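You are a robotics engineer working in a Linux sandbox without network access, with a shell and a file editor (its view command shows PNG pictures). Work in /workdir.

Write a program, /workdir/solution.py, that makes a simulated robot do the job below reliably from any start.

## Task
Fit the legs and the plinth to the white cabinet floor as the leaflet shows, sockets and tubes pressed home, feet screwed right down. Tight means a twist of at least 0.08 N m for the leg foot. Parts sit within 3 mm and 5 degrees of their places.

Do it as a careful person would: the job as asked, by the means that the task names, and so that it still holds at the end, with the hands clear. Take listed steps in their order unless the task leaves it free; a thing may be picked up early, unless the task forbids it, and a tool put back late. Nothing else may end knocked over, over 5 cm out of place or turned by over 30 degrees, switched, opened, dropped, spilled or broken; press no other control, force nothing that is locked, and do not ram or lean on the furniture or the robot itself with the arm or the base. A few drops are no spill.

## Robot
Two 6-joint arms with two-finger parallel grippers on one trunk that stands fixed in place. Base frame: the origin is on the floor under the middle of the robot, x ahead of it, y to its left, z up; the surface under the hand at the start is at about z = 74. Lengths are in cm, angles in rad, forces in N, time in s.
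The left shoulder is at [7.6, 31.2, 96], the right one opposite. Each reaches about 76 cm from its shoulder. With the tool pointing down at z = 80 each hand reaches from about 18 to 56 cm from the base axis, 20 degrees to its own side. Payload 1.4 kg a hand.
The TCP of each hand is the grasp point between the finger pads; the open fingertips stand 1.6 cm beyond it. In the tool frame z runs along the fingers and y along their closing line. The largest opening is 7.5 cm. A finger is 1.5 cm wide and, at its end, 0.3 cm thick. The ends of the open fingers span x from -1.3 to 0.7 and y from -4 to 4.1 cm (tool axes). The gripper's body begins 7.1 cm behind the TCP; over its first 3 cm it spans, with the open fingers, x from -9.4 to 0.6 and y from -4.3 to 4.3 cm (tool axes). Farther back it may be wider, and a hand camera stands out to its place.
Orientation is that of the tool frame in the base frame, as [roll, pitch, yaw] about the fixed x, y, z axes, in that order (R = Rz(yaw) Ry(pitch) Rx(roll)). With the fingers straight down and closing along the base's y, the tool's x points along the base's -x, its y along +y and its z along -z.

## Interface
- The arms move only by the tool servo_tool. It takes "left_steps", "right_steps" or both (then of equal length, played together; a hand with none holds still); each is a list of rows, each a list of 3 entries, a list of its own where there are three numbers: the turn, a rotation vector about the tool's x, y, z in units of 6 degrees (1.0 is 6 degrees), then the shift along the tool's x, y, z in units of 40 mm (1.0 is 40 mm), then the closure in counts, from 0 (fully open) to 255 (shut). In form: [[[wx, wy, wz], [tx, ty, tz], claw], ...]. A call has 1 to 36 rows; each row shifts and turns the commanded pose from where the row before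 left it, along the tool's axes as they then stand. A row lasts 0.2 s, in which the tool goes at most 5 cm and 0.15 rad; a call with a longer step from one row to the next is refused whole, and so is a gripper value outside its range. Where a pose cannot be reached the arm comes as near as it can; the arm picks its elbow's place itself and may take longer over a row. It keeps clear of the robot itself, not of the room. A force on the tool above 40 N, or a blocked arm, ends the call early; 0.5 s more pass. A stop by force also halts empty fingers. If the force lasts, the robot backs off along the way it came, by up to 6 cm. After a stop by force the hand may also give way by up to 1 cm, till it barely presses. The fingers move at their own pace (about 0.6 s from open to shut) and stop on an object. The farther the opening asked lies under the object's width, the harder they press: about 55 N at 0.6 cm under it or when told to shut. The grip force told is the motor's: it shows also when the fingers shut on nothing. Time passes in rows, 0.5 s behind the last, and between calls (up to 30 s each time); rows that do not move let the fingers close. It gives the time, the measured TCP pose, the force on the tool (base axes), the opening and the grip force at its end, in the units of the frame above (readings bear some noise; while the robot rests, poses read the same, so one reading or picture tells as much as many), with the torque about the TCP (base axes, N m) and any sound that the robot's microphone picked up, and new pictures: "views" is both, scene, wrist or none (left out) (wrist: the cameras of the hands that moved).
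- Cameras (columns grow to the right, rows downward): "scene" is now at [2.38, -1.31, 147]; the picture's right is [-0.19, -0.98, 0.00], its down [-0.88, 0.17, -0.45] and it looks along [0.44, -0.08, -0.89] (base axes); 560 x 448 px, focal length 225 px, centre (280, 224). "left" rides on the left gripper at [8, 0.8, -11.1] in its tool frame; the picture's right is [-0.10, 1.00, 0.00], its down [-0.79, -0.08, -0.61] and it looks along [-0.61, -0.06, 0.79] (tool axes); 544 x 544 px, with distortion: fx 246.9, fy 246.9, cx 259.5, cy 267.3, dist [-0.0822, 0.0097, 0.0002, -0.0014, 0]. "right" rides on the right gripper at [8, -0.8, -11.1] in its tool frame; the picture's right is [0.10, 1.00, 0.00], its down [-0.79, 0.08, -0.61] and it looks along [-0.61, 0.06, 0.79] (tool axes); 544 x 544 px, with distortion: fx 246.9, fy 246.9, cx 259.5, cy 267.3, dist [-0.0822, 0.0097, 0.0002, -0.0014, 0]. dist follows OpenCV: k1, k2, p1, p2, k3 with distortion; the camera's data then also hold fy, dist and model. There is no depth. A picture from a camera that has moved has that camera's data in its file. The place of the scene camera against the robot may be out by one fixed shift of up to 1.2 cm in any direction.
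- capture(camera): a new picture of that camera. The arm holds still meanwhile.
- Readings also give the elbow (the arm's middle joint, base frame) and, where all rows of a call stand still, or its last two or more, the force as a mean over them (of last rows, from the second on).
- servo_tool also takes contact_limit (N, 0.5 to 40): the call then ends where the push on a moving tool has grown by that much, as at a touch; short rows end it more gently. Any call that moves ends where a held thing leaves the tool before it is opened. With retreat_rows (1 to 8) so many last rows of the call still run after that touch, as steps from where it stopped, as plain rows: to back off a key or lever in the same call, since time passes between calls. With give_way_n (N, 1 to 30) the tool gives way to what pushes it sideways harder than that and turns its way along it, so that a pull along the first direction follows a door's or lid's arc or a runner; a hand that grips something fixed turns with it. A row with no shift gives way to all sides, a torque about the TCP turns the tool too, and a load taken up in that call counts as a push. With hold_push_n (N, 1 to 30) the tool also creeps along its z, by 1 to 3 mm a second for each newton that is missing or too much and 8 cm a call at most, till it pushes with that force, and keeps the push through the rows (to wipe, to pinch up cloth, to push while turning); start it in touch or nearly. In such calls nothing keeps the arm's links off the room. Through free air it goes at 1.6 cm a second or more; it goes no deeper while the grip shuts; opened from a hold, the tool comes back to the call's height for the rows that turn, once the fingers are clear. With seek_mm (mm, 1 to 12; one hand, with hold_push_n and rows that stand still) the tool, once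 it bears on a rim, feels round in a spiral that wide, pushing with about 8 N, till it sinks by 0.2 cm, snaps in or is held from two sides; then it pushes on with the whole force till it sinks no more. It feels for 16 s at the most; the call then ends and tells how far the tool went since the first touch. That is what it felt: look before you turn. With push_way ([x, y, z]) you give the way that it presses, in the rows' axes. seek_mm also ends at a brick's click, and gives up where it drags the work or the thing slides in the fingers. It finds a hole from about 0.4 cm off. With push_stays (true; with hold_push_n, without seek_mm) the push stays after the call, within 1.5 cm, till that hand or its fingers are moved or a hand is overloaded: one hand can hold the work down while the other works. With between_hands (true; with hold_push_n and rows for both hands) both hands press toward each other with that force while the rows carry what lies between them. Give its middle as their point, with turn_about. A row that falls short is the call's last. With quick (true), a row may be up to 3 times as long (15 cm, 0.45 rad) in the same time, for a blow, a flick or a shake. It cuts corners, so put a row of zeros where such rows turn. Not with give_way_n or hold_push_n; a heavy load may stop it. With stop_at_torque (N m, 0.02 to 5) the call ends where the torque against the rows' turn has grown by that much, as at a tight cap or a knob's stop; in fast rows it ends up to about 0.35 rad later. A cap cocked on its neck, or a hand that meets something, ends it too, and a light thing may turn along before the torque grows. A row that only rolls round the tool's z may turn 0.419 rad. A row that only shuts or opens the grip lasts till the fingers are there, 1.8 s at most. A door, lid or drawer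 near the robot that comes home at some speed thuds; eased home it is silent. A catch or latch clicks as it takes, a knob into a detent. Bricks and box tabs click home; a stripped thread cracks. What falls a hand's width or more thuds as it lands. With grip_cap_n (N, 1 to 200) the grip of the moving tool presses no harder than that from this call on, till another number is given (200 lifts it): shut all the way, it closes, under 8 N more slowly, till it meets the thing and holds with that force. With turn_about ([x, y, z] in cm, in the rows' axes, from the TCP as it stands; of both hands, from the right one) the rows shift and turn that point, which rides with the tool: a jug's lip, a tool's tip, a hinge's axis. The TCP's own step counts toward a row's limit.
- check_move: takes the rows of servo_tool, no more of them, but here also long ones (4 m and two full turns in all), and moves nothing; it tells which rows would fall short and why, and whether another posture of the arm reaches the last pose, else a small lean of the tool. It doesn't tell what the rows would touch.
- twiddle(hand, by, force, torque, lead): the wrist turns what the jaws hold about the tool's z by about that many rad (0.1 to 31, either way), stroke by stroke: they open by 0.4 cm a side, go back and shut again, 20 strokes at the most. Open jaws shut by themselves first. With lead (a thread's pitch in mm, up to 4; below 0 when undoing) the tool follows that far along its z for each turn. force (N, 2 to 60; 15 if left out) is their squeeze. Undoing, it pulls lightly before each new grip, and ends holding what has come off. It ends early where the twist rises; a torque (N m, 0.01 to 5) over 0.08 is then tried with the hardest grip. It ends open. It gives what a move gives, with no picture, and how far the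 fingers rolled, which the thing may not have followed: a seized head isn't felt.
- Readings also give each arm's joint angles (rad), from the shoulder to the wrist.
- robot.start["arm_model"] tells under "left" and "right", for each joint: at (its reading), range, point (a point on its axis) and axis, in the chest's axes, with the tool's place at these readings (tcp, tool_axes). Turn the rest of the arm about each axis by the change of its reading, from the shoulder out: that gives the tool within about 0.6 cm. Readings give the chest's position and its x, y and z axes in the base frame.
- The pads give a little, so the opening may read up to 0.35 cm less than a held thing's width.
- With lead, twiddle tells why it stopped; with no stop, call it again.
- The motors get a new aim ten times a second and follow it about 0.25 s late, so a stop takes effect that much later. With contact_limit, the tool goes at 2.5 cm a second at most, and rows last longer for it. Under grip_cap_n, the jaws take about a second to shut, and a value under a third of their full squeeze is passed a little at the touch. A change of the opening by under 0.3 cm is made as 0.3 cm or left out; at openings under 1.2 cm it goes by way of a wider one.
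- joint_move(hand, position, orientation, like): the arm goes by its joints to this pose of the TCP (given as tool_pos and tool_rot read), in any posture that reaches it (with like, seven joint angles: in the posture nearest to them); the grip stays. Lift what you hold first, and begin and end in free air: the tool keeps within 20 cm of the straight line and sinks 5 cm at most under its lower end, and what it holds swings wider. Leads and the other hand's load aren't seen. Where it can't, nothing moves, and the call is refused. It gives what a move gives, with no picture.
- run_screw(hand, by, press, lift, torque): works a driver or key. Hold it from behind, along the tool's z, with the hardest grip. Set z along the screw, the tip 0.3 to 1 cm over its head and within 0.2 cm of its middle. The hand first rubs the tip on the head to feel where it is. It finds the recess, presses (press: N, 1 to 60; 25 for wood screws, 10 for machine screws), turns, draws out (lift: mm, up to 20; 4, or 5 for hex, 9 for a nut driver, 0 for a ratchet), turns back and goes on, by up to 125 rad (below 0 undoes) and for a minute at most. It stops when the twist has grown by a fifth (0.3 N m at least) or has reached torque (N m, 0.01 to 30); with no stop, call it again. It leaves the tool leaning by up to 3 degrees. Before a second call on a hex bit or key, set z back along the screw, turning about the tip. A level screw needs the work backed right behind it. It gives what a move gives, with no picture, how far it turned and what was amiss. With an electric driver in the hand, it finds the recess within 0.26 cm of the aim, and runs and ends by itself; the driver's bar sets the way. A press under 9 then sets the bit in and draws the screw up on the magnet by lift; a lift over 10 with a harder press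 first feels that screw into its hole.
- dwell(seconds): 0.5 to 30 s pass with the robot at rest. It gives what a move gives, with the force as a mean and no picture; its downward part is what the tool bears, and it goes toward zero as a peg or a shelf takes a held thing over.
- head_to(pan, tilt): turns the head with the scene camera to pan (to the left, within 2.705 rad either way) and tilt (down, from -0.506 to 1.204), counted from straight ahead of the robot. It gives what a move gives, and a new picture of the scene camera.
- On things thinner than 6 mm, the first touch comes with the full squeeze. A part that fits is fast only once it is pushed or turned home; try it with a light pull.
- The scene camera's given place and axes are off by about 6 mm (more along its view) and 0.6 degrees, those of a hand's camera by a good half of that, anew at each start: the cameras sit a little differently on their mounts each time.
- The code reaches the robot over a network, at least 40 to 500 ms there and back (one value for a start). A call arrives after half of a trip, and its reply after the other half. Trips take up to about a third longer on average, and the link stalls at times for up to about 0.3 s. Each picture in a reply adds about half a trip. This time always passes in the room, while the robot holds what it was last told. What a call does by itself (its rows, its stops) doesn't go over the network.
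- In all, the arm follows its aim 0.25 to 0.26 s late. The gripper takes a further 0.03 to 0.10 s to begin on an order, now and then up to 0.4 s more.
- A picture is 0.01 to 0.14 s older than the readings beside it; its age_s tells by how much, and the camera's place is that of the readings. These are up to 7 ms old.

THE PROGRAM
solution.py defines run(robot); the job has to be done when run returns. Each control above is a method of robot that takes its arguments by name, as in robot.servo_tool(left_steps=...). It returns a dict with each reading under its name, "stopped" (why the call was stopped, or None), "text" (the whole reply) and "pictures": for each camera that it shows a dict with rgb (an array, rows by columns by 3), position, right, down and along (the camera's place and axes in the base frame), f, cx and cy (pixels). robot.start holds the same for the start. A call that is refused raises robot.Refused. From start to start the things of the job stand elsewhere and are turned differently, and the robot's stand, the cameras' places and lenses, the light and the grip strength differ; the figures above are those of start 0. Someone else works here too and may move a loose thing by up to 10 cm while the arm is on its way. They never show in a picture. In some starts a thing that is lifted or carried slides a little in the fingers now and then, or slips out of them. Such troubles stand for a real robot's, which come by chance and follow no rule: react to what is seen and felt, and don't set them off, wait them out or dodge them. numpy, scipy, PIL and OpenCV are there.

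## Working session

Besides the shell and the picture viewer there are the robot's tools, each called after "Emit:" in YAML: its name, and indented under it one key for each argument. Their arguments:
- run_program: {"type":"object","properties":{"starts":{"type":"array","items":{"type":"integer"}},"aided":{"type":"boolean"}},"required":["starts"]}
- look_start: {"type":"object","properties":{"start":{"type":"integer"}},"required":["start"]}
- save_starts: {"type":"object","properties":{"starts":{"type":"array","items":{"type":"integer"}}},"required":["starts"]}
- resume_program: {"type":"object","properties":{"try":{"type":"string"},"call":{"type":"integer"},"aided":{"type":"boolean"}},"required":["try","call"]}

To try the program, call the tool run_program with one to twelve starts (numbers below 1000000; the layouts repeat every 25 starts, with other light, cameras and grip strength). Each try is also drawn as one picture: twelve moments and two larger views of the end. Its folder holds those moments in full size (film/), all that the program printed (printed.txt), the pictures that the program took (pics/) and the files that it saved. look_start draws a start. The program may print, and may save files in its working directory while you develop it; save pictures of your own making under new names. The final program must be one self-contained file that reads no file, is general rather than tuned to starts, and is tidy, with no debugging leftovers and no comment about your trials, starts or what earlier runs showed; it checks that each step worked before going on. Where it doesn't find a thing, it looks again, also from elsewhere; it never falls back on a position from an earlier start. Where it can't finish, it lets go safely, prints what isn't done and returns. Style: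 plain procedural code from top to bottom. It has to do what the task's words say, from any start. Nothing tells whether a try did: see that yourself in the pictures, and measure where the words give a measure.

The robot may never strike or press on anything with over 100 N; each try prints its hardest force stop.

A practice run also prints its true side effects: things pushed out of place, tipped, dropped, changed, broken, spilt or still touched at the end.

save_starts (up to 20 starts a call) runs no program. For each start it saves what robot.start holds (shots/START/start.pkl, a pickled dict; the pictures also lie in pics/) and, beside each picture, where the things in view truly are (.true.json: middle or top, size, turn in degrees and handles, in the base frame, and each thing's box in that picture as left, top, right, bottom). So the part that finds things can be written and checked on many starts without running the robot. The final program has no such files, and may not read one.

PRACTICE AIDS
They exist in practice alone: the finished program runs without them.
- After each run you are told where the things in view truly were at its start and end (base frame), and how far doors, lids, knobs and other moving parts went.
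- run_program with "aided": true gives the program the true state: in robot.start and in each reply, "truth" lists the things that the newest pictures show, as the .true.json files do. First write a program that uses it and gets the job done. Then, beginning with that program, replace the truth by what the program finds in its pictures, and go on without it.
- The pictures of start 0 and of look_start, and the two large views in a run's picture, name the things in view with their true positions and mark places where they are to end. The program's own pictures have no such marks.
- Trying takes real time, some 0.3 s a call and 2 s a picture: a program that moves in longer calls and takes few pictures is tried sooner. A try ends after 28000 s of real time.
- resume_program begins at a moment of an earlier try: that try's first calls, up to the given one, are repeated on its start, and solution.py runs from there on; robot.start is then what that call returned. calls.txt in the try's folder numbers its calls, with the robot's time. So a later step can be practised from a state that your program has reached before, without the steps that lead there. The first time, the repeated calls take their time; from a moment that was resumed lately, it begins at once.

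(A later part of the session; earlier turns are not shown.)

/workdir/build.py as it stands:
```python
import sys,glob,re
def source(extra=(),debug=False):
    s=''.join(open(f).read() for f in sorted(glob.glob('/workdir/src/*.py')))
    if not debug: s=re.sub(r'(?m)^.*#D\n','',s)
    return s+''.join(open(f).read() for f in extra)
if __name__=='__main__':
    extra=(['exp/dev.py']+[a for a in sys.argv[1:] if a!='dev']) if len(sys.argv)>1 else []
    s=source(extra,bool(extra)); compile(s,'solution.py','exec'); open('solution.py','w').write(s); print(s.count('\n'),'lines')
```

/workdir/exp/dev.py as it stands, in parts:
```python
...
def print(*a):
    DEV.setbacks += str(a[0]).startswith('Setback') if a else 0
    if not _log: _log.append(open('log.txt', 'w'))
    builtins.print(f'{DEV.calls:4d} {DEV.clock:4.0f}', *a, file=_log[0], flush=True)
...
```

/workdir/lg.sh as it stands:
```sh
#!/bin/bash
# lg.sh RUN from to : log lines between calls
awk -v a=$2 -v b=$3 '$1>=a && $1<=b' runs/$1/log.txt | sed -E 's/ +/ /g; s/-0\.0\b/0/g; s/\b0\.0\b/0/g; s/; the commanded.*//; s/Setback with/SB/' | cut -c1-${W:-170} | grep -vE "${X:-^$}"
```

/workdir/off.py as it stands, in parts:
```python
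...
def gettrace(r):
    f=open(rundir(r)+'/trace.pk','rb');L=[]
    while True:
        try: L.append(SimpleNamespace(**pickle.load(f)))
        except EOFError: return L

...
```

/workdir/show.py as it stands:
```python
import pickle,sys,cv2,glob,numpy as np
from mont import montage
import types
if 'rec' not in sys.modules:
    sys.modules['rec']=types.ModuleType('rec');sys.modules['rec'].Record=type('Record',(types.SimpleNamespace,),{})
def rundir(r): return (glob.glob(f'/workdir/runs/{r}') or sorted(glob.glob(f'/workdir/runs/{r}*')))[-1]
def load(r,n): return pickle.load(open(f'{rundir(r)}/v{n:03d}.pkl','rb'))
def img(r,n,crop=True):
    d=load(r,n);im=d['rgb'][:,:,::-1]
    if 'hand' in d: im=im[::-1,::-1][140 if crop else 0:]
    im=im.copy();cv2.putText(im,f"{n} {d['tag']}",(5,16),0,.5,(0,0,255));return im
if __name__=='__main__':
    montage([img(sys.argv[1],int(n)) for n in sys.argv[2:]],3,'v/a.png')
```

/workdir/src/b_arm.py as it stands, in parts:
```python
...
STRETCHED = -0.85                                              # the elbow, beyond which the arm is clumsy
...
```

```bash
cd /workdir; for s in 133 137; do echo "##### $s"; X='hover slant|short|DETOUR|clear by|closer' W=190 ./lg.sh 051_start$s 38 500; done
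```

```text
##### 133
 41 156 SURVEY v19 [4, 4, 2, 4, 1] mouth [2.49 2.14 0.64 2.88] [('blo', -8.0, -28.0), ('lea', 27.0, -11.0), ('rac', 0, -41.0)] [-21.49 -64.69]
 41 156 === FACE [-11.6 -37.6 1.68]
 41 156 take leg foot [-12. -38. 2.] right slant 35 moves 2 cost 29 W1.2 lie 58>58 at [-9. 1. 3.] gap-open 2.2
 44 172 close v20 0.68 cover 0.84 cal 4 0.95 1 [-1.1 -0.9 0 | -0.4 0 0.7] <-0.9 0.3 -0.1 y-25 t58/58>
 47 179 shut 1.1 [-0.3 -0.8 0.1 | 0 0 -0.1]
 50 186 in hand v21 cal 12 0.96 1 0.85 0.83 0.85 ('[-0.5 -0.5 -0.4 | 0.1 0 0]', '<-0.6 0 1.1 y-33 t58/58>')
 54 196 take leg foot [-8. 0. 3.] right slant 38 moves 1 cost 7
 56 203 close v22 0.69 cover 0.97 cal 8 0.96 2 [-0.6 -2.3 0 | -0.1 0.1 -0.5] <0.3 0.6 -0.2 y-33 t58/58>
 59 210 shut 4.58 [-2.2 -1.5 -0.8 | -0.5 1.0 -0.1]
 62 217 in hand v23 cal 12 0.96 0 0.85 0.84 0.88 ('[-0.2 0.2 -0.2 | 0.4 0.2 0]', '<-0.7 0.3 -0.4 y16 t1/0>')
 62 217 BACK OK <-0.6 0.4 -0.2 y16 t1/0>
 65 222 in hand v24 cal 14 0.92 1 0.87 0.86 0.89 ('[0 0.1 0.1 | 0.3 0.2 0]', '<-0.6 0 0.3 y16 t1/0>')
 70 233 === FLIP leg foot
 70 233 take leg foot [-2. 0. 4.] right slant 55 moves 2 cost 119
 72 240 close v25 0.73 cover 0.34 cal 8 0.00 1 [-0.8 -0.3 0 | 0.1 0.7 0.2] <-1.6 -0.4 0 y16 t0/1>
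 75 247 shut 4.55 [0.3 -0.8 0.3 | 0.1 -0.2 0]
 78 256 in hand v26 cal 10 0.96 2 0.85 0.79 0.86 ('[-0.1 -0.1 -0.1 | 0 0 0]', '<0.4 0.2 1.7 y57 t89/90>')
 82 265 take leg foot [-8. 0. 4.] left slant 60 moves 1 cost 110 W2.0 lie 90>180 at [-12. 48. 3.] gap-open 4.2
 85 279 close v27 0.76 cover 0.00 cal 10 0.95 0 [-3.1 -1.0 0 | -1.2 -1.9 -1.9] <-0.4 0.5 -0.3 y60 t90/88>
 88 286 shut 2.05 [0.5 -0.4 0.7 | 0.1 -0.1 0.1]
 91 295 in hand v28 cal 0 0.00 0 0.75 0.69 0.76 ('[-0.3 0.1 0 | 0 0 0]', '<-0.1 0.3 3.4 y164 t178/180>')
 95 304 truth None wanted [-12. 48. 1.7] 180
 103 322 SURVEY v31 [4, 4, 2, 4, 1] mouth [2.49 2.14 0.64 2.88] [('blo', -8.0, -28.0), ('lea', 27.0, -11.0), ('rac', 0, -41.0)] [-21.49 -64.69]
 103 322 === seen [(array([ 2.4, -35.8, 1.7]), 0), (array([ 15.4, -48.2, 1.7]), 0), (array([-18.4, -20.4, 1.7]), 58), (array([-11.8, 47.8, 1.7]), 180)]
 103 322 take leg foot [-12. 48. 2.] left slant 55 moves 2 cost 39 W2.0 lie 180>90 at [-7. 1. 4.] gap-open 4.2
 105 330 close v32 0.75 cover 0.55 cal 0 0.88 1 [2.9 1.0 0 | -0.6 -0.9 0.1] 
 108 337 shut 2.05 [0.4 -0.2 0.6 | -0.2 -0.2 -0.1]
 111 347 in hand v33 cal 8 0.97 1 0.76 0.69 0.75 ('[0.1 1.2 -0.1 | -0.1 0.1 -0.4]', '<-0.2 0.6 -2.6 y-29 t90/90>')
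 115 356 take leg foot [-8. 0. 4.] right slant 50 moves 1 cost 9
 118 369 close v34 0.67 cover 0.76 cal 5 0.98 0 [-1.1 0.6 0 | -1.6 0.4 1.1] <0.2 -0.5 0.5 y-30 t90/88>
 121 376 shut 4.55 [1.3 0.4 0.8 | 0.2 -0.1 0.1]
 124 385 in hand v35 cal 10 0.95 3 0.79 0.73 0.79 ('[-0.1 0.6 -0.2 | -0.1 0 0]', '<0.7 -0.1 0.7 y-90 t2/0>')
 124 385 BACK OK <0.3 -0.6 0.6 y-90 t2/0>
 127 392 in hand v36 cal 12 0.95 2 0.81 0.25 0.81 ('[0.4 0.3 -0.3 | 0 0 0]', '<-0.1 0.1 0.4 y2 t60/58>')
 131 401 === FLIP leg socket
 131 401 take leg socket [-4. 20. 2.] left slant 20 moves 3 cost 52
 134 414 close v37 0.71 cover 0.95 cal 7 0.98 0 [1.3 0.4 0 | 0 0 2.1] <0.3 0.4 -0.8 y10 t0/0>
 137 421 shut 3.98 [1.1 0.2 0.9 | -0.2 0 0.1]
 140 431 in hand v38 cal 0 0.00 0 0.81 0.79 0.81 ('[-0.4 0.3 -0.3 | 0.2 -0.2 -0.2]', '<-0.6 0.5 0.1 y118 t61/62>')
 144 440 take leg socket [-12. 48. 3.] left slant 33 moves 2 cost 42
 146 448 close v39 0.22 cover -0.16 cal 0 0.00 0 [2.0 -1.2 0 | 0 0 2.9] <-8.5 14.4 12.8 y120 t0/62>
 146 448 SB flip the leg socket is not where it was
 148 452 === FLIP plinth clip
 148 452 take plinth clip [ 18. -22. 2.] right slant 25 moves 3 cost 31
 151 463 close v40 0.57 cover 0.78 cal 0 0.95 1 [0.1 -0.5 -0.1 | 0 0 1.2] <0.2 0.4 -0.1 y127 t0/0>
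 154 469 shut 3.98 [-0.1 -0.9 0.5 | 0 0.3 -0.2]
 157 477 in hand v41 cal 9 0.95 6 0.76 0.78 0.78 ('[-1.2 1.2 -0.7 | 0.1 -0.1 0.4]', '<-0.8 0.6 -0.9 y-120 t1/1>')
 161 486 take plinth clip [5. 0. 4.] left slant 45 moves 2 cost 19
 164 502 close v42 0.73 cover 0.89 cal 8 0.80 2 [3.7 -1.1 -0.1 | 0 0 -1.7] <0.6 -0.2 -0.1 y-121 t0/0>
 167 509 shut 3.98 [0.7 -0.3 1.4 | -0.1 -0.2 0]
 171 521 in hand v43 cal 0 0.00 0 0.69 0.66 0.69 ('[-0.1 -0.1 -0.1 | 0.1 0.2 -0.2]', '<-0.3 -0.1 1.2 y30 t89/90>')
 175 530 take plinth clip [-12. 48. 3.] left slant 30 moves 1 cost 9
 177 538 close v44 0.21 cover 0.01 cal 0 0.00 0 [-2.3 1.7 0 | 0 0 3.6] <-61.2 95.1 19.0 y40 t161/90>
 177 538 SB flip the plinth clip is not where it was
 180 545 END
##### 137
 39 153 SURVEY v18 [4, 4, 2, 4, 1] mouth [4.44 1.49 2.44 5.27] [('blo', -8.0, -29.0), ('lea', 22.0, -5.0), ('rac', -1.0, -41.0)] [-20.62 -64.01]
 39 153 === FACE [ -6.6 -19.4 1.68]
 39 153 take leg foot [ -7. -19. 2.] right slant 33 moves 2 cost 29 W1.2 lie 58>58 at [-8. -1. 3.] gap-open 2.2
 42 166 close v19 0.69 cover 0.94 cal 11 0.96 2 [0.3 -0.8 0 | 0.5 -1.0 2.1] <-0.3 0.3 0.1 y-140 t58/57>
 47 174 shut 1.09 [-0.9 3.6 -2.2 | 1.5 -0.3 -0.1]
 50 180 in hand v20 cal 11 0.97 2 0.75 0.41 0.78 ('[1.1 -0.6 0.1 | 0.2 0 0.1]', '<-0.9 -0.4 1.2 y-115 t58/58>')
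 54 188 take leg foot [-8. 0. 3.] right slant 38 moves 1 cost 7
 56 196 close v21 0.71 cover 0.50 cal 11 0.96 5 [-0.4 1.8 0 | 1.8 0.8 -3.7] <-0.3 0.5 0.3 y-112 t56/56>
 59 202 shut 4.56 [-0.2 -0.9 1.6 | -0.3 0.1 -0.1]
 62 210 in hand v22 cal 12 0.96 1 0.77 0.76 0.84 ('[-0.5 -0.5 -0.3 | 0.2 0.4 0]', '<0.2 0 -0.3 y167 t1/0>')
 62 210 BACK OK <-0.1 -0.1 -0.3 y167 t1/0>
 65 215 in hand v23 cal 8 0.94 1 0.78 0.76 0.83 ('[-0.2 -0.1 0 | -0.1 0.4 0]', '<-0.1 0.1 0 y168 t1/1>')
 69 223 === FLIP leg foot
 69 223 take leg foot [5. 0. 4.] right slant 50 moves 2 cost 44
 71 229 close v24 0.71 cover 0.56 cal 7 0.91 2 [0.3 0.3 0 | 0.4 0.5 0] <-1.5 0.2 0 y168 t0/1>
 74 236 shut 4.56 [-0.6 -0.1 0.2 | 0.2 0.2 -0.2]
 77 245 in hand v25 cal 8 0.96 2 0.86 0.78 0.88 ('[-0.2 -0.4 0.1 | 0.3 0.2 -0.2]', '<0.4 0.3 0.9 y32 t89/90>')
 81 254 take leg foot [-8. 0. 4.] left slant 55 moves 1 cost 35 W2.0 lie 90>180 at [-6. 56. 3.] gap-open 3.9
 85 268 close v26 0.72 cover 0.01 cal 3 0.98 1 [-0.7 -0.4 0 | -1.6 -1.0 -1.4] <0 0.4 -0.5 y30 t90/88>
 88 275 shut 2.03 [0.9 0.2 0.5 | 0.1 0.1 0.3]
 91 285 in hand v27 cal 0 0.00 0 0.71 0.65 0.72 ('[-0.3 0 0.2 | -0.1 0 0]', '<0.4 -1.7 2.6 y12 t178/180>')
 95 294 truth (array([-6. , 56. , 1.7]), 12.0, 180) wanted [-6. 56. 1.7] 180
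 101 306 SURVEY v29 [4, 4, 2, 4, 1] mouth [4.44 1.49 2.44 5.27] [('blo', -8.0, -29.0), ('lea', 22.0, -5.0), ('rac', -1.0, -41.0)] [-20.62 -64.01]
 101 306 === seen [(array([ 5.6, -20. , 1.7]), 0), (array([-17.2, -5.6, 1.7]), 0), (array([ 11.6, -48.4, 1.7]), 0), (array([-6. , 55.8, 1.7]), 180)]
 101 306 take leg foot [-6. 56. 2.] left slant 40 moves 2 cost 39 W2.0 lie 180>90 at [-8. 2. 4.] gap-open 4.2
 103 316 close v30 0.64 cover 0.96 cal 0 0.00 0 [-0.8 1.5 0 | -1.7 -2.4 -0.2] <-0.1 -1.0 0 y12 t180/177>
 106 323 shut 2.11 [-0.9 -0.3 0.6 | -0.4 0.2 0.2]
 110 335 in hand v31 cal 3 0.96 4 0.57 0.29 0.69 ('[0.2 0.8 -0.2 | 0 0 -0.1]', '<0.4 -0.2 -0.6 y180 t88/89>')
 114 344 take leg foot [-8. 0. 4.] right slant 50 moves 1 cost 9
 117 359 close v32 0.29 cover -0.77 cal 2 0.93 3 [-4.9 -4.4 0 | 1.3 -0.2 -5.0] <84.6 50.7 23.6 y86 t0/91>
 117 359 SB back the leg foot is not where it was
 125 379 SURVEY v35 [4, 4, 2, 4, 1] mouth [4.44 1.49 2.44 5.27] [('blo', -8.0, -29.0), ('lea', 22.0, -5.0), ('rac', -1.0, -41.0)] [-20.62 -64.01]
 125 379 SB back there is no leg foot that can be taken
 133 398 SURVEY v38 [4, 4, 2, 4, 1] mouth [4.44 1.49 2.44 5.27] [('blo', -8.0, -29.0), ('lea', 22.0, -5.0), ('rac', -1.0, -41.0)] [-20.62 -64.01]
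 133 398 SB back there is no leg foot that can be taken
 141 419 SURVEY v41 [4, 4, 2, 4, 1] mouth [4.44 1.49 2.44 5.27] [('blo', -8.0, -29.0), ('lea', 22.0, -5.0), ('rac', -1.0, -41.0)] [-20.62 -64.01]
 141 419 === FLIP leg socket
 141 419 take leg socket [-2. 24. 2.] left slant 10 moves 3 cost 52
 144 431 close v42 0.74 cover 0.95 cal 6 0.97 2 [-0.2 -2.2 0 | 0 0 -1.2] <-0.2 -0.2 -0.8 y-177 t0/0>
 147 438 shut 3.98 [1.3 0.1 1.1 | -0.1 0.1 0.3]
 150 447 in hand v43 cal 0 0.00 0 0.83 0.59 0.82 ('[0 0 0 | -0.1 -0.2 -0.1]', '<-0.6 -1.5 0.6 y-91 t61/62>')
 154 455 take leg socket [-6. 56. 3.] left slant 33 moves 2 cost 42
 156 464 close v44 0.14 cover -0.07 cal 0 0.00 0 [1.2 -2.0 0 | 0 0 4.4] <0.2 15.0 12.8 y-91 t0/62>
 156 464 SB flip the leg socket is not where it was
 158 467 === FLIP plinth clip
 158 467 take plinth clip [ 14. -31. 2.] right slant 10 moves 3 cost 28
 161 480 close v45 0.72 cover 0.93 cal 4 0.88 1 [0.9 -0.4 0 | 0 0 0.3] <-0.1 -0.4 0 y-2 t0/0>
 164 488 shut 3.98 [0.4 -0.1 2.0 | -0.1 0 0]
 167 495 in hand v46 cal 13 0.96 2 0.73 0.73 0.74 ('[0.3 0.1 -0.5 | 0.6 0.1 0.1]', '<0.4 -0.4 -0.1 y0 t0/1>')
 171 504 take plinth clip [-8. 0. 4.] right slant 35 moves 2 cost 21
 173 513 close v47 0.58 cover 0.93 cal 8 0.96 1 [0.1 -1.5 0 | 0 0 1.2] <-0.1 0.5 0 y0 t0/0>
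 176 520 shut 3.86 [0.4 -0.1 0.8 | 0.1 0 0]
 179 529 in hand v48 cal 5 0.98 3 0.62 0.60 0.63 ('[-0.2 -0.4 -0.4 | 0 0.4 -0.4]', '<0.3 -1.2 0.3 y30 t89/89>')
 183 538 take plinth clip [-8. 0. 4.] right slant 40 moves 1 cost 8
 185 546 close v49 0.59 cover 0.89 cal 9 0.96 1 [-0.8 1.5 0 | 0 0 0] <0.1 0.5 0 y30 t90/90>
 188 552 shut 3.98 [1.0 0.4 0.9 | 0.1 0.1 0]
 191 559 in hand v50 cal 12 0.95 1 0.75 0.75 0.77 ('[0.6 -0.9 0.3 | 0.3 0.2 -0.6]', '<0.5 -0.8 -0.9 y30 t161/161>')
 195 569 truth (array([-8.3, 0.2, 2.6]), 31.0, 161) wanted [-8. 0. 4.29] 161
 203 589 guess BAD True [-8. 1. 4.] leg foot 58 [-0.5 0.4 0. ] pk0.86 clip0 78/22 e76 | foot0 47/30 e30 | foot58 43/24 e23
 203 589 SURVEY v53 [3, 4, 2, 4, 1] mouth [4.44 1.49 2.44 5.27] [('blo', -8.0, -29.0), ('lea', 22.0, -5.0), ('rac', -1.0, -41.0)] [-20.62 -64.01]
 203 589 === seen [(array([-15.4, -50.2, 1.7]), 0), (array([-8.4, 0.6, 3.5]), 0)]
 203 589 take plinth clip [-8. 1. 4.] right slant 0 moves 1 cost 7
 205 603 close v54 0.39 cover 0.80 cal 12 0.97 1 [-0.4 0.1 0 | 0 0 0.6] <-1.4 4.1 9.0 y31 t161/0>
 208 610 shut 3.98 [1.0 0.4 0.6 | -0.1 -0.1 0.1]
 211 616 in hand v55 cal 11 0.96 1 0.34 0.36 0.43 ('[0 0.1 -0.3 | 0.2 -0.1 -0.3]', '<-3.8 0.2 8.9 y90 t161/0>')
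 211 616 BACK OK <-4.1 0.1 8.7 y90 t161/0>
 214 622 in hand v56 cal 12 0.96 1 0.36 0.40 0.39 ('[0.1 -0.5 -1.0 | -0.1 -0.2 0]', '<-1.9 3.2 8.0 y30 t161/0>')
 219 634 END
```

```bash
cd /workdir; for s in 136 130; do echo "##### $s"; X='hover slant|short|DETOUR|clear by|closer' W=190 ./lg.sh 051_start$s 38 500; done
```

```text
##### 136
 39 164 SURVEY v18 [4, 4, 2, 4, 1] mouth [1.73 2.27 2.4 3.26] [('blo', -8.0, -29.0), ('lea', 20.0, -4.0), ('rac', 0, -41.0)] [-21.75 -65.9 ]
 39 164 === FACE [-17.4 -34.2 1.68]
 39 164 take leg foot [-17. -34. 2.] right slant 32 moves 2 cost 29 W1.2 lie 58>58 at [-7. -1. 3.] gap-open 2.2
 42 180 close v19 0.68 cover 0.94 cal 4 0.95 1 [-0.6 1.8 0 | 0.8 -1.2 2.8] <0.1 1.0 -0.5 y61 t58/59>
 45 186 SB back something is in the way of the fingers
 53 207 SURVEY v22 [4, 4, 2, 4, 1] mouth [1.73 2.27 2.4 3.26] [('blo', -8.0, -29.0), ('lea', 20.0, -4.0), ('rac', 0, -41.0)] [-21.75 -65.9 ]
 53 207 SB back there is no leg foot that can be taken
 61 228 SURVEY v25 [4, 4, 2, 4, 1] mouth [1.73 2.27 2.4 3.26] [('blo', -8.0, -29.0), ('lea', 20.0, -4.0), ('rac', 0, -41.0)] [-21.75 -65.9 ]
 61 228 SB back there is no leg foot that can be taken
 70 252 SURVEY v28 [4, 4, 2, 4, 1] mouth [1.73 2.27 2.4 3.26] [('blo', -8.0, -29.0), ('lea', 20.0, -4.0), ('rac', 0, -41.0)] [-21.75 -65.9 ]
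 70 252 === FLIP leg foot
 70 252 take leg foot [-20. -8. 2.] right slant 50 moves 2 cost 44
 73 266 close v29 0.70 cover 0.64 cal 3 0.97 2 [0.3 -0.5 0 | -0.3 -0.5 0] <0.2 -0.4 0 y157 t0/1>
 76 273 shut 4.59 [-0.6 0.4 0.6 | 0 0.2 0]
 79 282 in hand v30 cal 8 0.96 3 0.87 0.78 0.89 ('[0.4 -0.5 0.2 | 0.1 0.1 -0.2]', '<-0.1 0.4 1.2 y30 t89/90>')
 83 292 take leg foot [-8. 0. 4.] left slant 55 moves 1 cost 32 W2.0 lie 90>180 at [-14. 40. 3.] gap-open 3.6
 86 305 close v31 0.75 cover 0.00 cal 5 0.97 1 [-1.2 0.1 0 | -1.5 -0.9 -2.5] <0.1 0.8 -0.5 y29 t90/88>
 89 312 shut 2.05 [1.6 0.5 -0.5 | -0.1 -0.2 0]
 92 321 in hand v32 cal 0 0.98 0 0.68 0.64 0.70 ('[-0.8 0 -0.1 | 0 0 0]', '<0.6 -0.3 3.2 y106 t178/179>')
 96 330 truth (array([-13.9, 40.1, 1.7]), 106.0, 180) wanted [-14. 40. 1.7] 180
 102 342 SURVEY v34 [4, 4, 2, 4, 1] mouth [1.73 2.27 2.4 3.26] [('blo', -8.0, -29.0), ('lea', 20.0, -4.0), ('rac', 0, -41.0)] [-21.75 -65.9 ]
 102 342 === seen [(array([-17.4, -17.6, 1.7]), 0), (array([ -4. , -24.6, 2.5]), 0), (array([-17.4, -34.2, 1.7]), 58), (array([-14. , 40. , 1.7]), 180)]
 102 342 take leg foot [-14. 40. 2.] left slant 55 moves 2 cost 39 W2.0 lie 180>90 at [-7. 1. 4.] gap-open 3.9
 104 349 close v35 0.73 cover 0.40 cal 0 0.93 3 [0.6 1.0 0 | 0 -0.4 0.1] <-0.3 0 0 y106 t180/180>
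 107 356 shut 2.08 [-1.0 -0.8 -0.2 | -0.1 0.1 0.2]
 111 368 in hand v36 cal 9 0.96 3 0.69 0.69 0.71 ('[0.1 0.4 0.1 | -0.3 0.2 -0.1]', '<0.4 0.6 0.6 y150 t90/90>')
 115 377 take leg foot [-8. 0. 4.] right slant 40 moves 1 cost 10
 118 390 close v37 0.66 cover 0.65 cal 6 0.97 1 [-0.6 1.8 0 | -1.7 1.2 -0.6] <0.2 0.9 -0.4 y148 t90/88>
 121 397 shut 4.67 [-1.4 -0.2 0.8 | 0 0.2 0]
 124 406 in hand v38 cal 13 0.96 2 0.80 0.76 0.82 ('[0 0.2 0.4 | 0 0 0]', '<0.2 -0.1 -0.7 y-37 t2/0>')
 124 406 BACK OK <0 -0.4 -0.8 y-37 t2/0>
 127 416 in hand v39 cal 11 0.95 1 0.68 0.65 0.69 ('[0.2 -0.4 0.3 | 0 0 0]', '<-0.2 0 0.4 y-171 t60/58>')
 131 426 === FLIP leg socket
 131 426 take leg socket [-5. 20. 2.] left slant 20 moves 3 cost 52
 134 440 close v40 0.61 cover 0.94 cal 8 0.97 2 [0.5 -0.1 0 | 0 0 0.3] <0.5 -0.1 -0.8 y16 t0/0>
 137 446 shut 3.97 [0.1 0 1.1 | 0.1 -0.2 0.4]
 140 456 in hand v41 cal 2 0.98 1 0.74 0.73 0.74 ('[-0.3 -0.3 -1.1 | -0.1 -0.5 -0.2]', '<-0.6 -0.2 -1.0 y88 t61/62>')
 144 465 take leg socket [-14. 40. 3.] left slant 33 moves 2 cost 42
 146 472 close v42 0.15 cover -0.18 cal 0 0.00 0 [0.1 -3.2 0 | 0 0 2.4] <0.6 15.8 12.8 y90 t0/62>
 146 472 SB flip the leg socket is not where it was
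 148 476 === FLIP plinth clip
 148 476 take plinth clip [-17. -25. 2.] right slant 0 moves 4 cost 34
 151 486 close v43 0.69 cover 0.96 cal 0 0.95 0 [-0.1 0.3 0 | 0 0 -1.7] <1.0 0.4 0 y28 t0/0>
 154 495 shut 0.19 [0.3 0.4 0.6 | -0.4 0.1 0]
 157 505 in hand v44 cal 0 0.00 0 0.75 0.76 0.79 ('[0 -0.5 -0.5 | -0.7 0.2 -1.7]', '<0.7 -0.7 0.7 y-90 t0/1>')
 161 514 take plinth clip [-12. -52. 2.] right slant 50 moves 3 cost 25
 163 522 close v45 0.65 cover 0.53 cal 0 0.00 0 [0.3 1.5 0 | 0 0 2.2] <1.3 -0.2 0 y-89 t0/0>
 166 529 shut 3.97 [0.4 0.3 1.6 | 0.2 -0.1 -0.1]
 169 539 in hand v46 cal 0 0.00 0 0.72 0.70 0.71 ('[-0.2 -0.7 -0.3 | 1.2 1.5 0.3]', '<0.9 -0.2 0.6 y151 t90/90>')
 173 548 take plinth clip [-12. -52. 3.] right slant 0 moves 2 cost 14
 175 554 close v47 0.66 cover 0.86 cal 0 0.00 0 [-0.1 0.5 0 | 0 0 1.3] <0.2 0.3 0 y151 t90/90>
 178 560 shut 3.97 [-0.5 0 0.8 | 0.2 -0.1 -0.1]
 181 568 in hand v48 cal 0 0.90 0 0.73 0.74 0.74 ('[1.0 0.1 0 | 0.9 0 -0.1]', '<0.5 0.4 0 y-90 t90/90>')
 185 578 take plinth clip [-12. -52. 3.] right slant 50 moves 1 cost 8
 187 584 close v49 0.65 cover 0.70 cal 0 0.00 0 [0.4 1.2 0.2 | 0 0 0.2] <2.4 0.3 0.2 y-90 t90/90>
 190 590 shut 3.97 [0.7 -0.4 1.1 | 0.1 0.2 0]
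 193 600 in hand v50 cal 0 0.00 0 0.77 0.75 0.76 ('[-0.6 -0.5 1.2 | 0.1 0.3 0.5]', '<0.6 0.5 1.2 y121 t161/161>')
 197 610 truth (array([-11.2, -51.3, 0.8]), 122.0, 161) wanted [-12. -52. 2.49] 161
 205 630 SURVEY v53 [3, 4, 2, 4, 1] mouth [1.73 2.27 2.4 3.26] [('blo', -8.0, -29.0), ('lea', 20.0, -4.0), ('rac', 0, -41.0)] [-21.75 -65.9 ]
 205 630 === seen [(array([ 7. , -32.2, 1.7]), 0), (array([-11.6, -51.6, 1.7]), 0)]
 205 630 take plinth clip [-12. -52. 2.] right slant 5 moves 1 cost 8
 207 636 close v54 0.35 cover 0.55 cal 0 0.98 0 [1.6 0.5 0 | 0 0 -2.5] <-2.2 -2.7 9.0 y122 t161/0>
 207 636 SB back the plinth clip is not where it was
 219 671 SURVEY v59 [3, 4, 2, 4, 1] mouth [1.73 2.27 2.4 3.26] [('blo', -8.0, -29.0), ('lea', 20.0, -4.0), ('rac', 0, -41.0)] [-21.75 -65.9 ]
 219 671 take plinth clip [-12. -52. 2.] right slant 5 moves 1 cost 8
 221 679 close v60 0.36 cover 0.52 cal 0 0.98 0 [1.2 2.7 0 | 0 0 -3.1] <-2.6 -2.6 9.0 y122 t161/0>
 225 687 shut 3.92 [-0.1 -0.1 -1.5 | 0 -0.2 0.2]
 228 695 in hand v61 cal 13 0.95 0 0.36 0.36 0.43 ('[0.8 -0.6 -0.8 | -0.2 0.3 0.9]', '<-3.2 1.0 7.0 y90 t161/1>')
 228 695 BACK OK <-3.0 1.0 6.9 y90 t161/1>
 231 703 in hand v62 cal 0 0.96 0 0.27 0.30 0.65 ('[2.9 1.3 8.7 | 6.2 -18.9 -0.6]', '<-5.9 -1.9 17.9 y119 t160/20>')
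 234 709 STOP 3 stopped in row 1 (right hand): the force on the tool passed its limit at 51 N (the readings are from after the stop)
 235 710 SB back a move was stopped in row 1 (right hand): the force on the tool passed its limit at 51 N (the readings are from after the stop)
 243 731 guess BAD True [-11. -51. 2.] plinth clip 178 [0.5 0.1 0. ] pk0.44 clip0 67/13 e66 | foot58 20/19 e22 | foot0 12/20 e15
 243 731 SURVEY v65 [3, 4, 2, 4, 1] mouth [1.73 2.27 2.4 3.26] [('blo', -8.0, -29.0), ('lea', 20.0, -4.0), ('rac', 0, -41.0)] [-21.75 -65.9 ]
 243 731 take plinth clip [-11. -51. 2.] right slant 5 moves 1 cost 8
 245 744 close v66 0.36 cover 0.50 cal 0 0.97 0 [0.4 1.1 0 | 0 0 1.2] <-2.6 -2.8 9.0 y122 t161/0>
 248 751 shut 3.94 [0.9 -0.2 1.4 | 0 -0.2 0.2]
 251 759 in hand v67 cal 13 0.95 1 0.36 0.34 0.68 ('[4.4 -0.7 5.9 | -3.4 -20.0 0.2]', '<-5.2 1.4 15.9 y90 t161/20>')
 251 759 BACK OK <-5.1 1.4 16.2 y90 t161/20>
 254 767 in hand v68 cal 0 0.00 0 0.59 0.59 0.60 ('[0 0.3 1.0 | -0.3 0 -1.1]', '<0.2 1.2 19.3 y0 t178/1>')
 259 779 END
##### 130
 39 148 SURVEY v18 [4, 4, 2, 4, 1] mouth [ 2.45 -0. 2.54 2.73] [('blo', -8.0, -28.0), ('lea', 26.0, -6.0), ('rac', 0, -41.0)] [-21.29 -63.75]
 39 148 === FACE [-17.4 -32.2 1.68]
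 39 148 take leg foot [-17. -32. 2.] right slant 33 moves 2 cost 28 W1.2 lie 58>58 at [-9. 1. 3.] gap-open 2.2
 42 159 close v19 0.68 cover 0.87 cal 0 0.00 0 [0.9 0.6 0 | 0 -0.3 0] <-0.2 0.6 -0.3 y125 t58/58>
 47 167 heard: thud
 47 167 shut 0 [-5.3 -0.3 -17.5 | 0 0.7 0.6]
 48 168 SB back the fingers missed the leg foot
 56 189 SURVEY v22 [4, 4, 2, 3, 1] mouth [ 2.45 -0. 2.54 2.73] [('blo', -8.0, -28.0), ('lea', 26.0, -6.0), ('rac', 0, -41.0)] [-21.29 -63.75]
 56 189 SB back there is no leg foot that can be taken
 65 234 SURVEY v25 [4, 4, 2, 3, 1] mouth [ 2.45 -0. 2.54 2.73] [('blo', -8.0, -28.0), ('lea', 26.0, -6.0), ('rac', 0, -41.0)] [-21.29 -63.75]
 65 234 SB back there is no leg foot that can be taken
 74 260 SURVEY v28 [4, 4, 2, 3, 1] mouth [ 2.45 -0. 2.54 2.73] [('blo', -8.0, -28.0), ('lea', 26.0, -6.0), ('rac', 0, -41.0)] [-21.29 -63.75]
 74 260 === FLIP leg foot
 74 260 SB flip there is no leg foot that can be taken
 76 264 === FLIP leg socket
 76 264 take leg socket [-4. 27. 2.] left slant 20 moves 3 cost 52
 79 276 close v29 0.75 cover 0.93 cal 5 0.98 0 [-0.6 -0.9 0 | 0 0 1.5] <0.4 0.1 -0.8 y1 t0/0>
 82 282 shut 4.0 [1.0 1.1 0.1 | 0 -0.2 0.1]
 85 291 in hand v30 cal 0 0.00 0 0.81 0.80 0.81 ('[0 0.2 -0.3 | -0.1 0.5 0.2]', '<0.4 -0.6 0.6 y90 t62/62>')
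 89 299 take leg socket [-4. 48. 3.] left slant 33 moves 2 cost 42
 91 307 close v31 0.19 cover -0.12 cal 0 0.00 0 [3.1 -4.8 0 | 0 0 3.6] <1.3 15.2 12.8 y90 t0/62>
 91 307 SB flip the leg socket is not where it was
 93 311 === FLIP plinth clip
 93 311 take plinth clip [ 2. -23. 2.] right slant 0 moves 3 cost 28
 96 320 close v32 0.71 cover 0.95 cal 10 0.95 1 [1.2 0.9 0 | 0 0 -1.1] <0.1 -0.2 0 y-156 t0/0>
 99 328 shut 0.18 [0.5 -0.5 2.0 | -0.2 -0.2 0]
 102 335 in hand v33 cal 12 0.95 3 0.79 0.81 0.84 ('[0.9 0.3 -0.8 | 0 -0.8 1.2]', '<0.6 0 -0.5 y150 t0/0>')
 106 343 take plinth clip [-8. 0. 4.] left slant 45 moves 2 cost 18
 109 356 close v34 0.75 cover 0.89 cal 8 0.93 1 [0.6 -1.1 -0.1 | 0 0 -1.4] <-0.5 0 -0.1 y149 t0/0>
 112 362 shut 4.0 [0.6 -1.1 1.2 | -0.1 -0.1 0]
 115 372 in hand v35 cal 8 0.97 1 0.69 0.70 0.70 ('[0.5 1.0 -0.9 | -0.5 -0.7 -0.2]', '<-0.4 -0.3 0.2 y-30 t90/90>')
 119 380 take plinth clip [-8. 0. 4.] right slant 50 moves 1 cost 8
 122 394 close v36 0.77 cover 0.87 cal 5 0.96 2 [0.9 0.4 0 | 0 0 1.2] <-0.4 -0.5 0 y-29 t90/90>
 125 401 shut 4.0 [0.7 -0.2 0.5 | 0 -0.1 -0.1]
 128 409 in hand v37 cal 13 0.95 6 0.64 0.64 0.64 ('[-0.4 0.2 0 | 0.1 0 -0.4]', '<0.1 -0.3 0 y30 t161/161>')
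 132 418 truth (array([-8.1, 0. , 2.6]), 29.0, 161) wanted [-8. 0. 4.29] 161
 142 452 SURVEY v40 [3, 4, 2, 3, 1] mouth [ 2.45 -0. 2.54 2.73] [('blo', -8.0, -28.0), ('lea', 26.0, -6.0), ('rac', 0, -41.0)] [-21.29 -63.75]
 142 452 === seen [(array([ 12.2, -31.8, 1.7]), 0), (array([-8.4, 0.4, 3.5]), 0)]
 142 452 take plinth clip [-8. 0. 4.] right slant 0 moves 1 cost 7
 145 466 close v41 0.36 cover 0.71 cal 13 0.97 2 [1.1 -0.4 0 | 0 0 -1.8] <-2.1 3.5 9.0 y29 t161/0>
 148 473 shut 4.0 [-0.4 -1.1 0.7 | -0.4 0.1 -0.2]
 151 479 in hand v42 cal 12 0.96 3 0.32 0.37 0.43 ('[0.3 0.1 -1.1 | -0.2 -0.1 2.0]', '<-3.5 -0.3 7.9 y92 t161/1>')
 151 479 BACK OK <-3.8 -0.5 8.2 y92 t161/0>
 154 484 in hand v43 cal 12 0.95 2 0.30 0.29 0.63 ('[3.6 -2.0 7.0 | -9.8 -17.1 -0.3]', '<-5.0 2.6 16.5 y60 t161/20>')
 159 498 END
```

```bash
cd /workdir; grep -h " short " runs/051_start130/log.txt runs/051_start136/log.txt | head -5; cat > /tmp/s.py <<'EOF'
exec(open('off.py').read())
import re
L=[]
for f in sorted(glob.glob('/workdir/runs/0[345]*/log.txt')):
    r=f.split('/')[-2]
    if r<'033': continue
    try: T={t.call:t for t in gettrace(r)}
    except Exception: continue
    t=open(f).read().split('\n')
    for a,b in zip(t,t[1:]):
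        if ' short [' in b and ' short [' not in a:
            c=int(b.split()[0])
            if c in T: d=np.array(re.search(r'\[([-\d. ]+)\|',b)[1].split(),float);L.append((round(float(T[c].q[2]),2),round(float(np.linalg.norm(d)),1),float(d[2]),r,c,T[c].by[-4:-1][0]))
print(len(L),STRETCHED)
for l in sorted(L):
    if l[1]>6.5: print(*l)
EOF
python3 /tmp/s.py
```

```text
  44  164     short [-0.9 1.2 12.4 | 0.3 0.2 0.2]
  45  165     short [-0.9 0.6 10.9 | 0.7 0.3 0.9]
  44  185     short [-2.3 0.1 14.3 | -0.3 0.3 -0.1]
 223  684     short [0.8 0.7 3.2 | -0.2 0.1 0.0]
149 -0.85
-1.2 12.1 10.7 036_start32 695 bring
-1.06 8.1 7.4 042_start257 555 bring
-1.0 7.1 6.9 043_start257 683 bring
-0.87 6.7 -5.4 036_start32 498 bring
-0.82 8.0 -6.1 050_start144 392 bring
-0.6 9.3 -3.5 050_start141 155 bring
-0.56 6.9 6.5 042_start100 167 bring
-0.49 8.8 8.3 050_start144 151 bring
-0.48 7.0 6.3 042_start242 312 bring
-0.46 7.4 7.2 050_start144 298 bring
-0.41 6.8 6.5 050_start136 308 bring
-0.28 15.8 15.7 050_start133 658 bring
-0.22 33.1 32.7 042_start108 648 bring
-0.09 7.8 -2.7 042_start100 181 bring
0.22 14.5 14.3 051_start136 44 bring
0.43 12.5 12.4 051_start130 44 bring
0.6 12.1 12.1 051_start137 44 bring
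```

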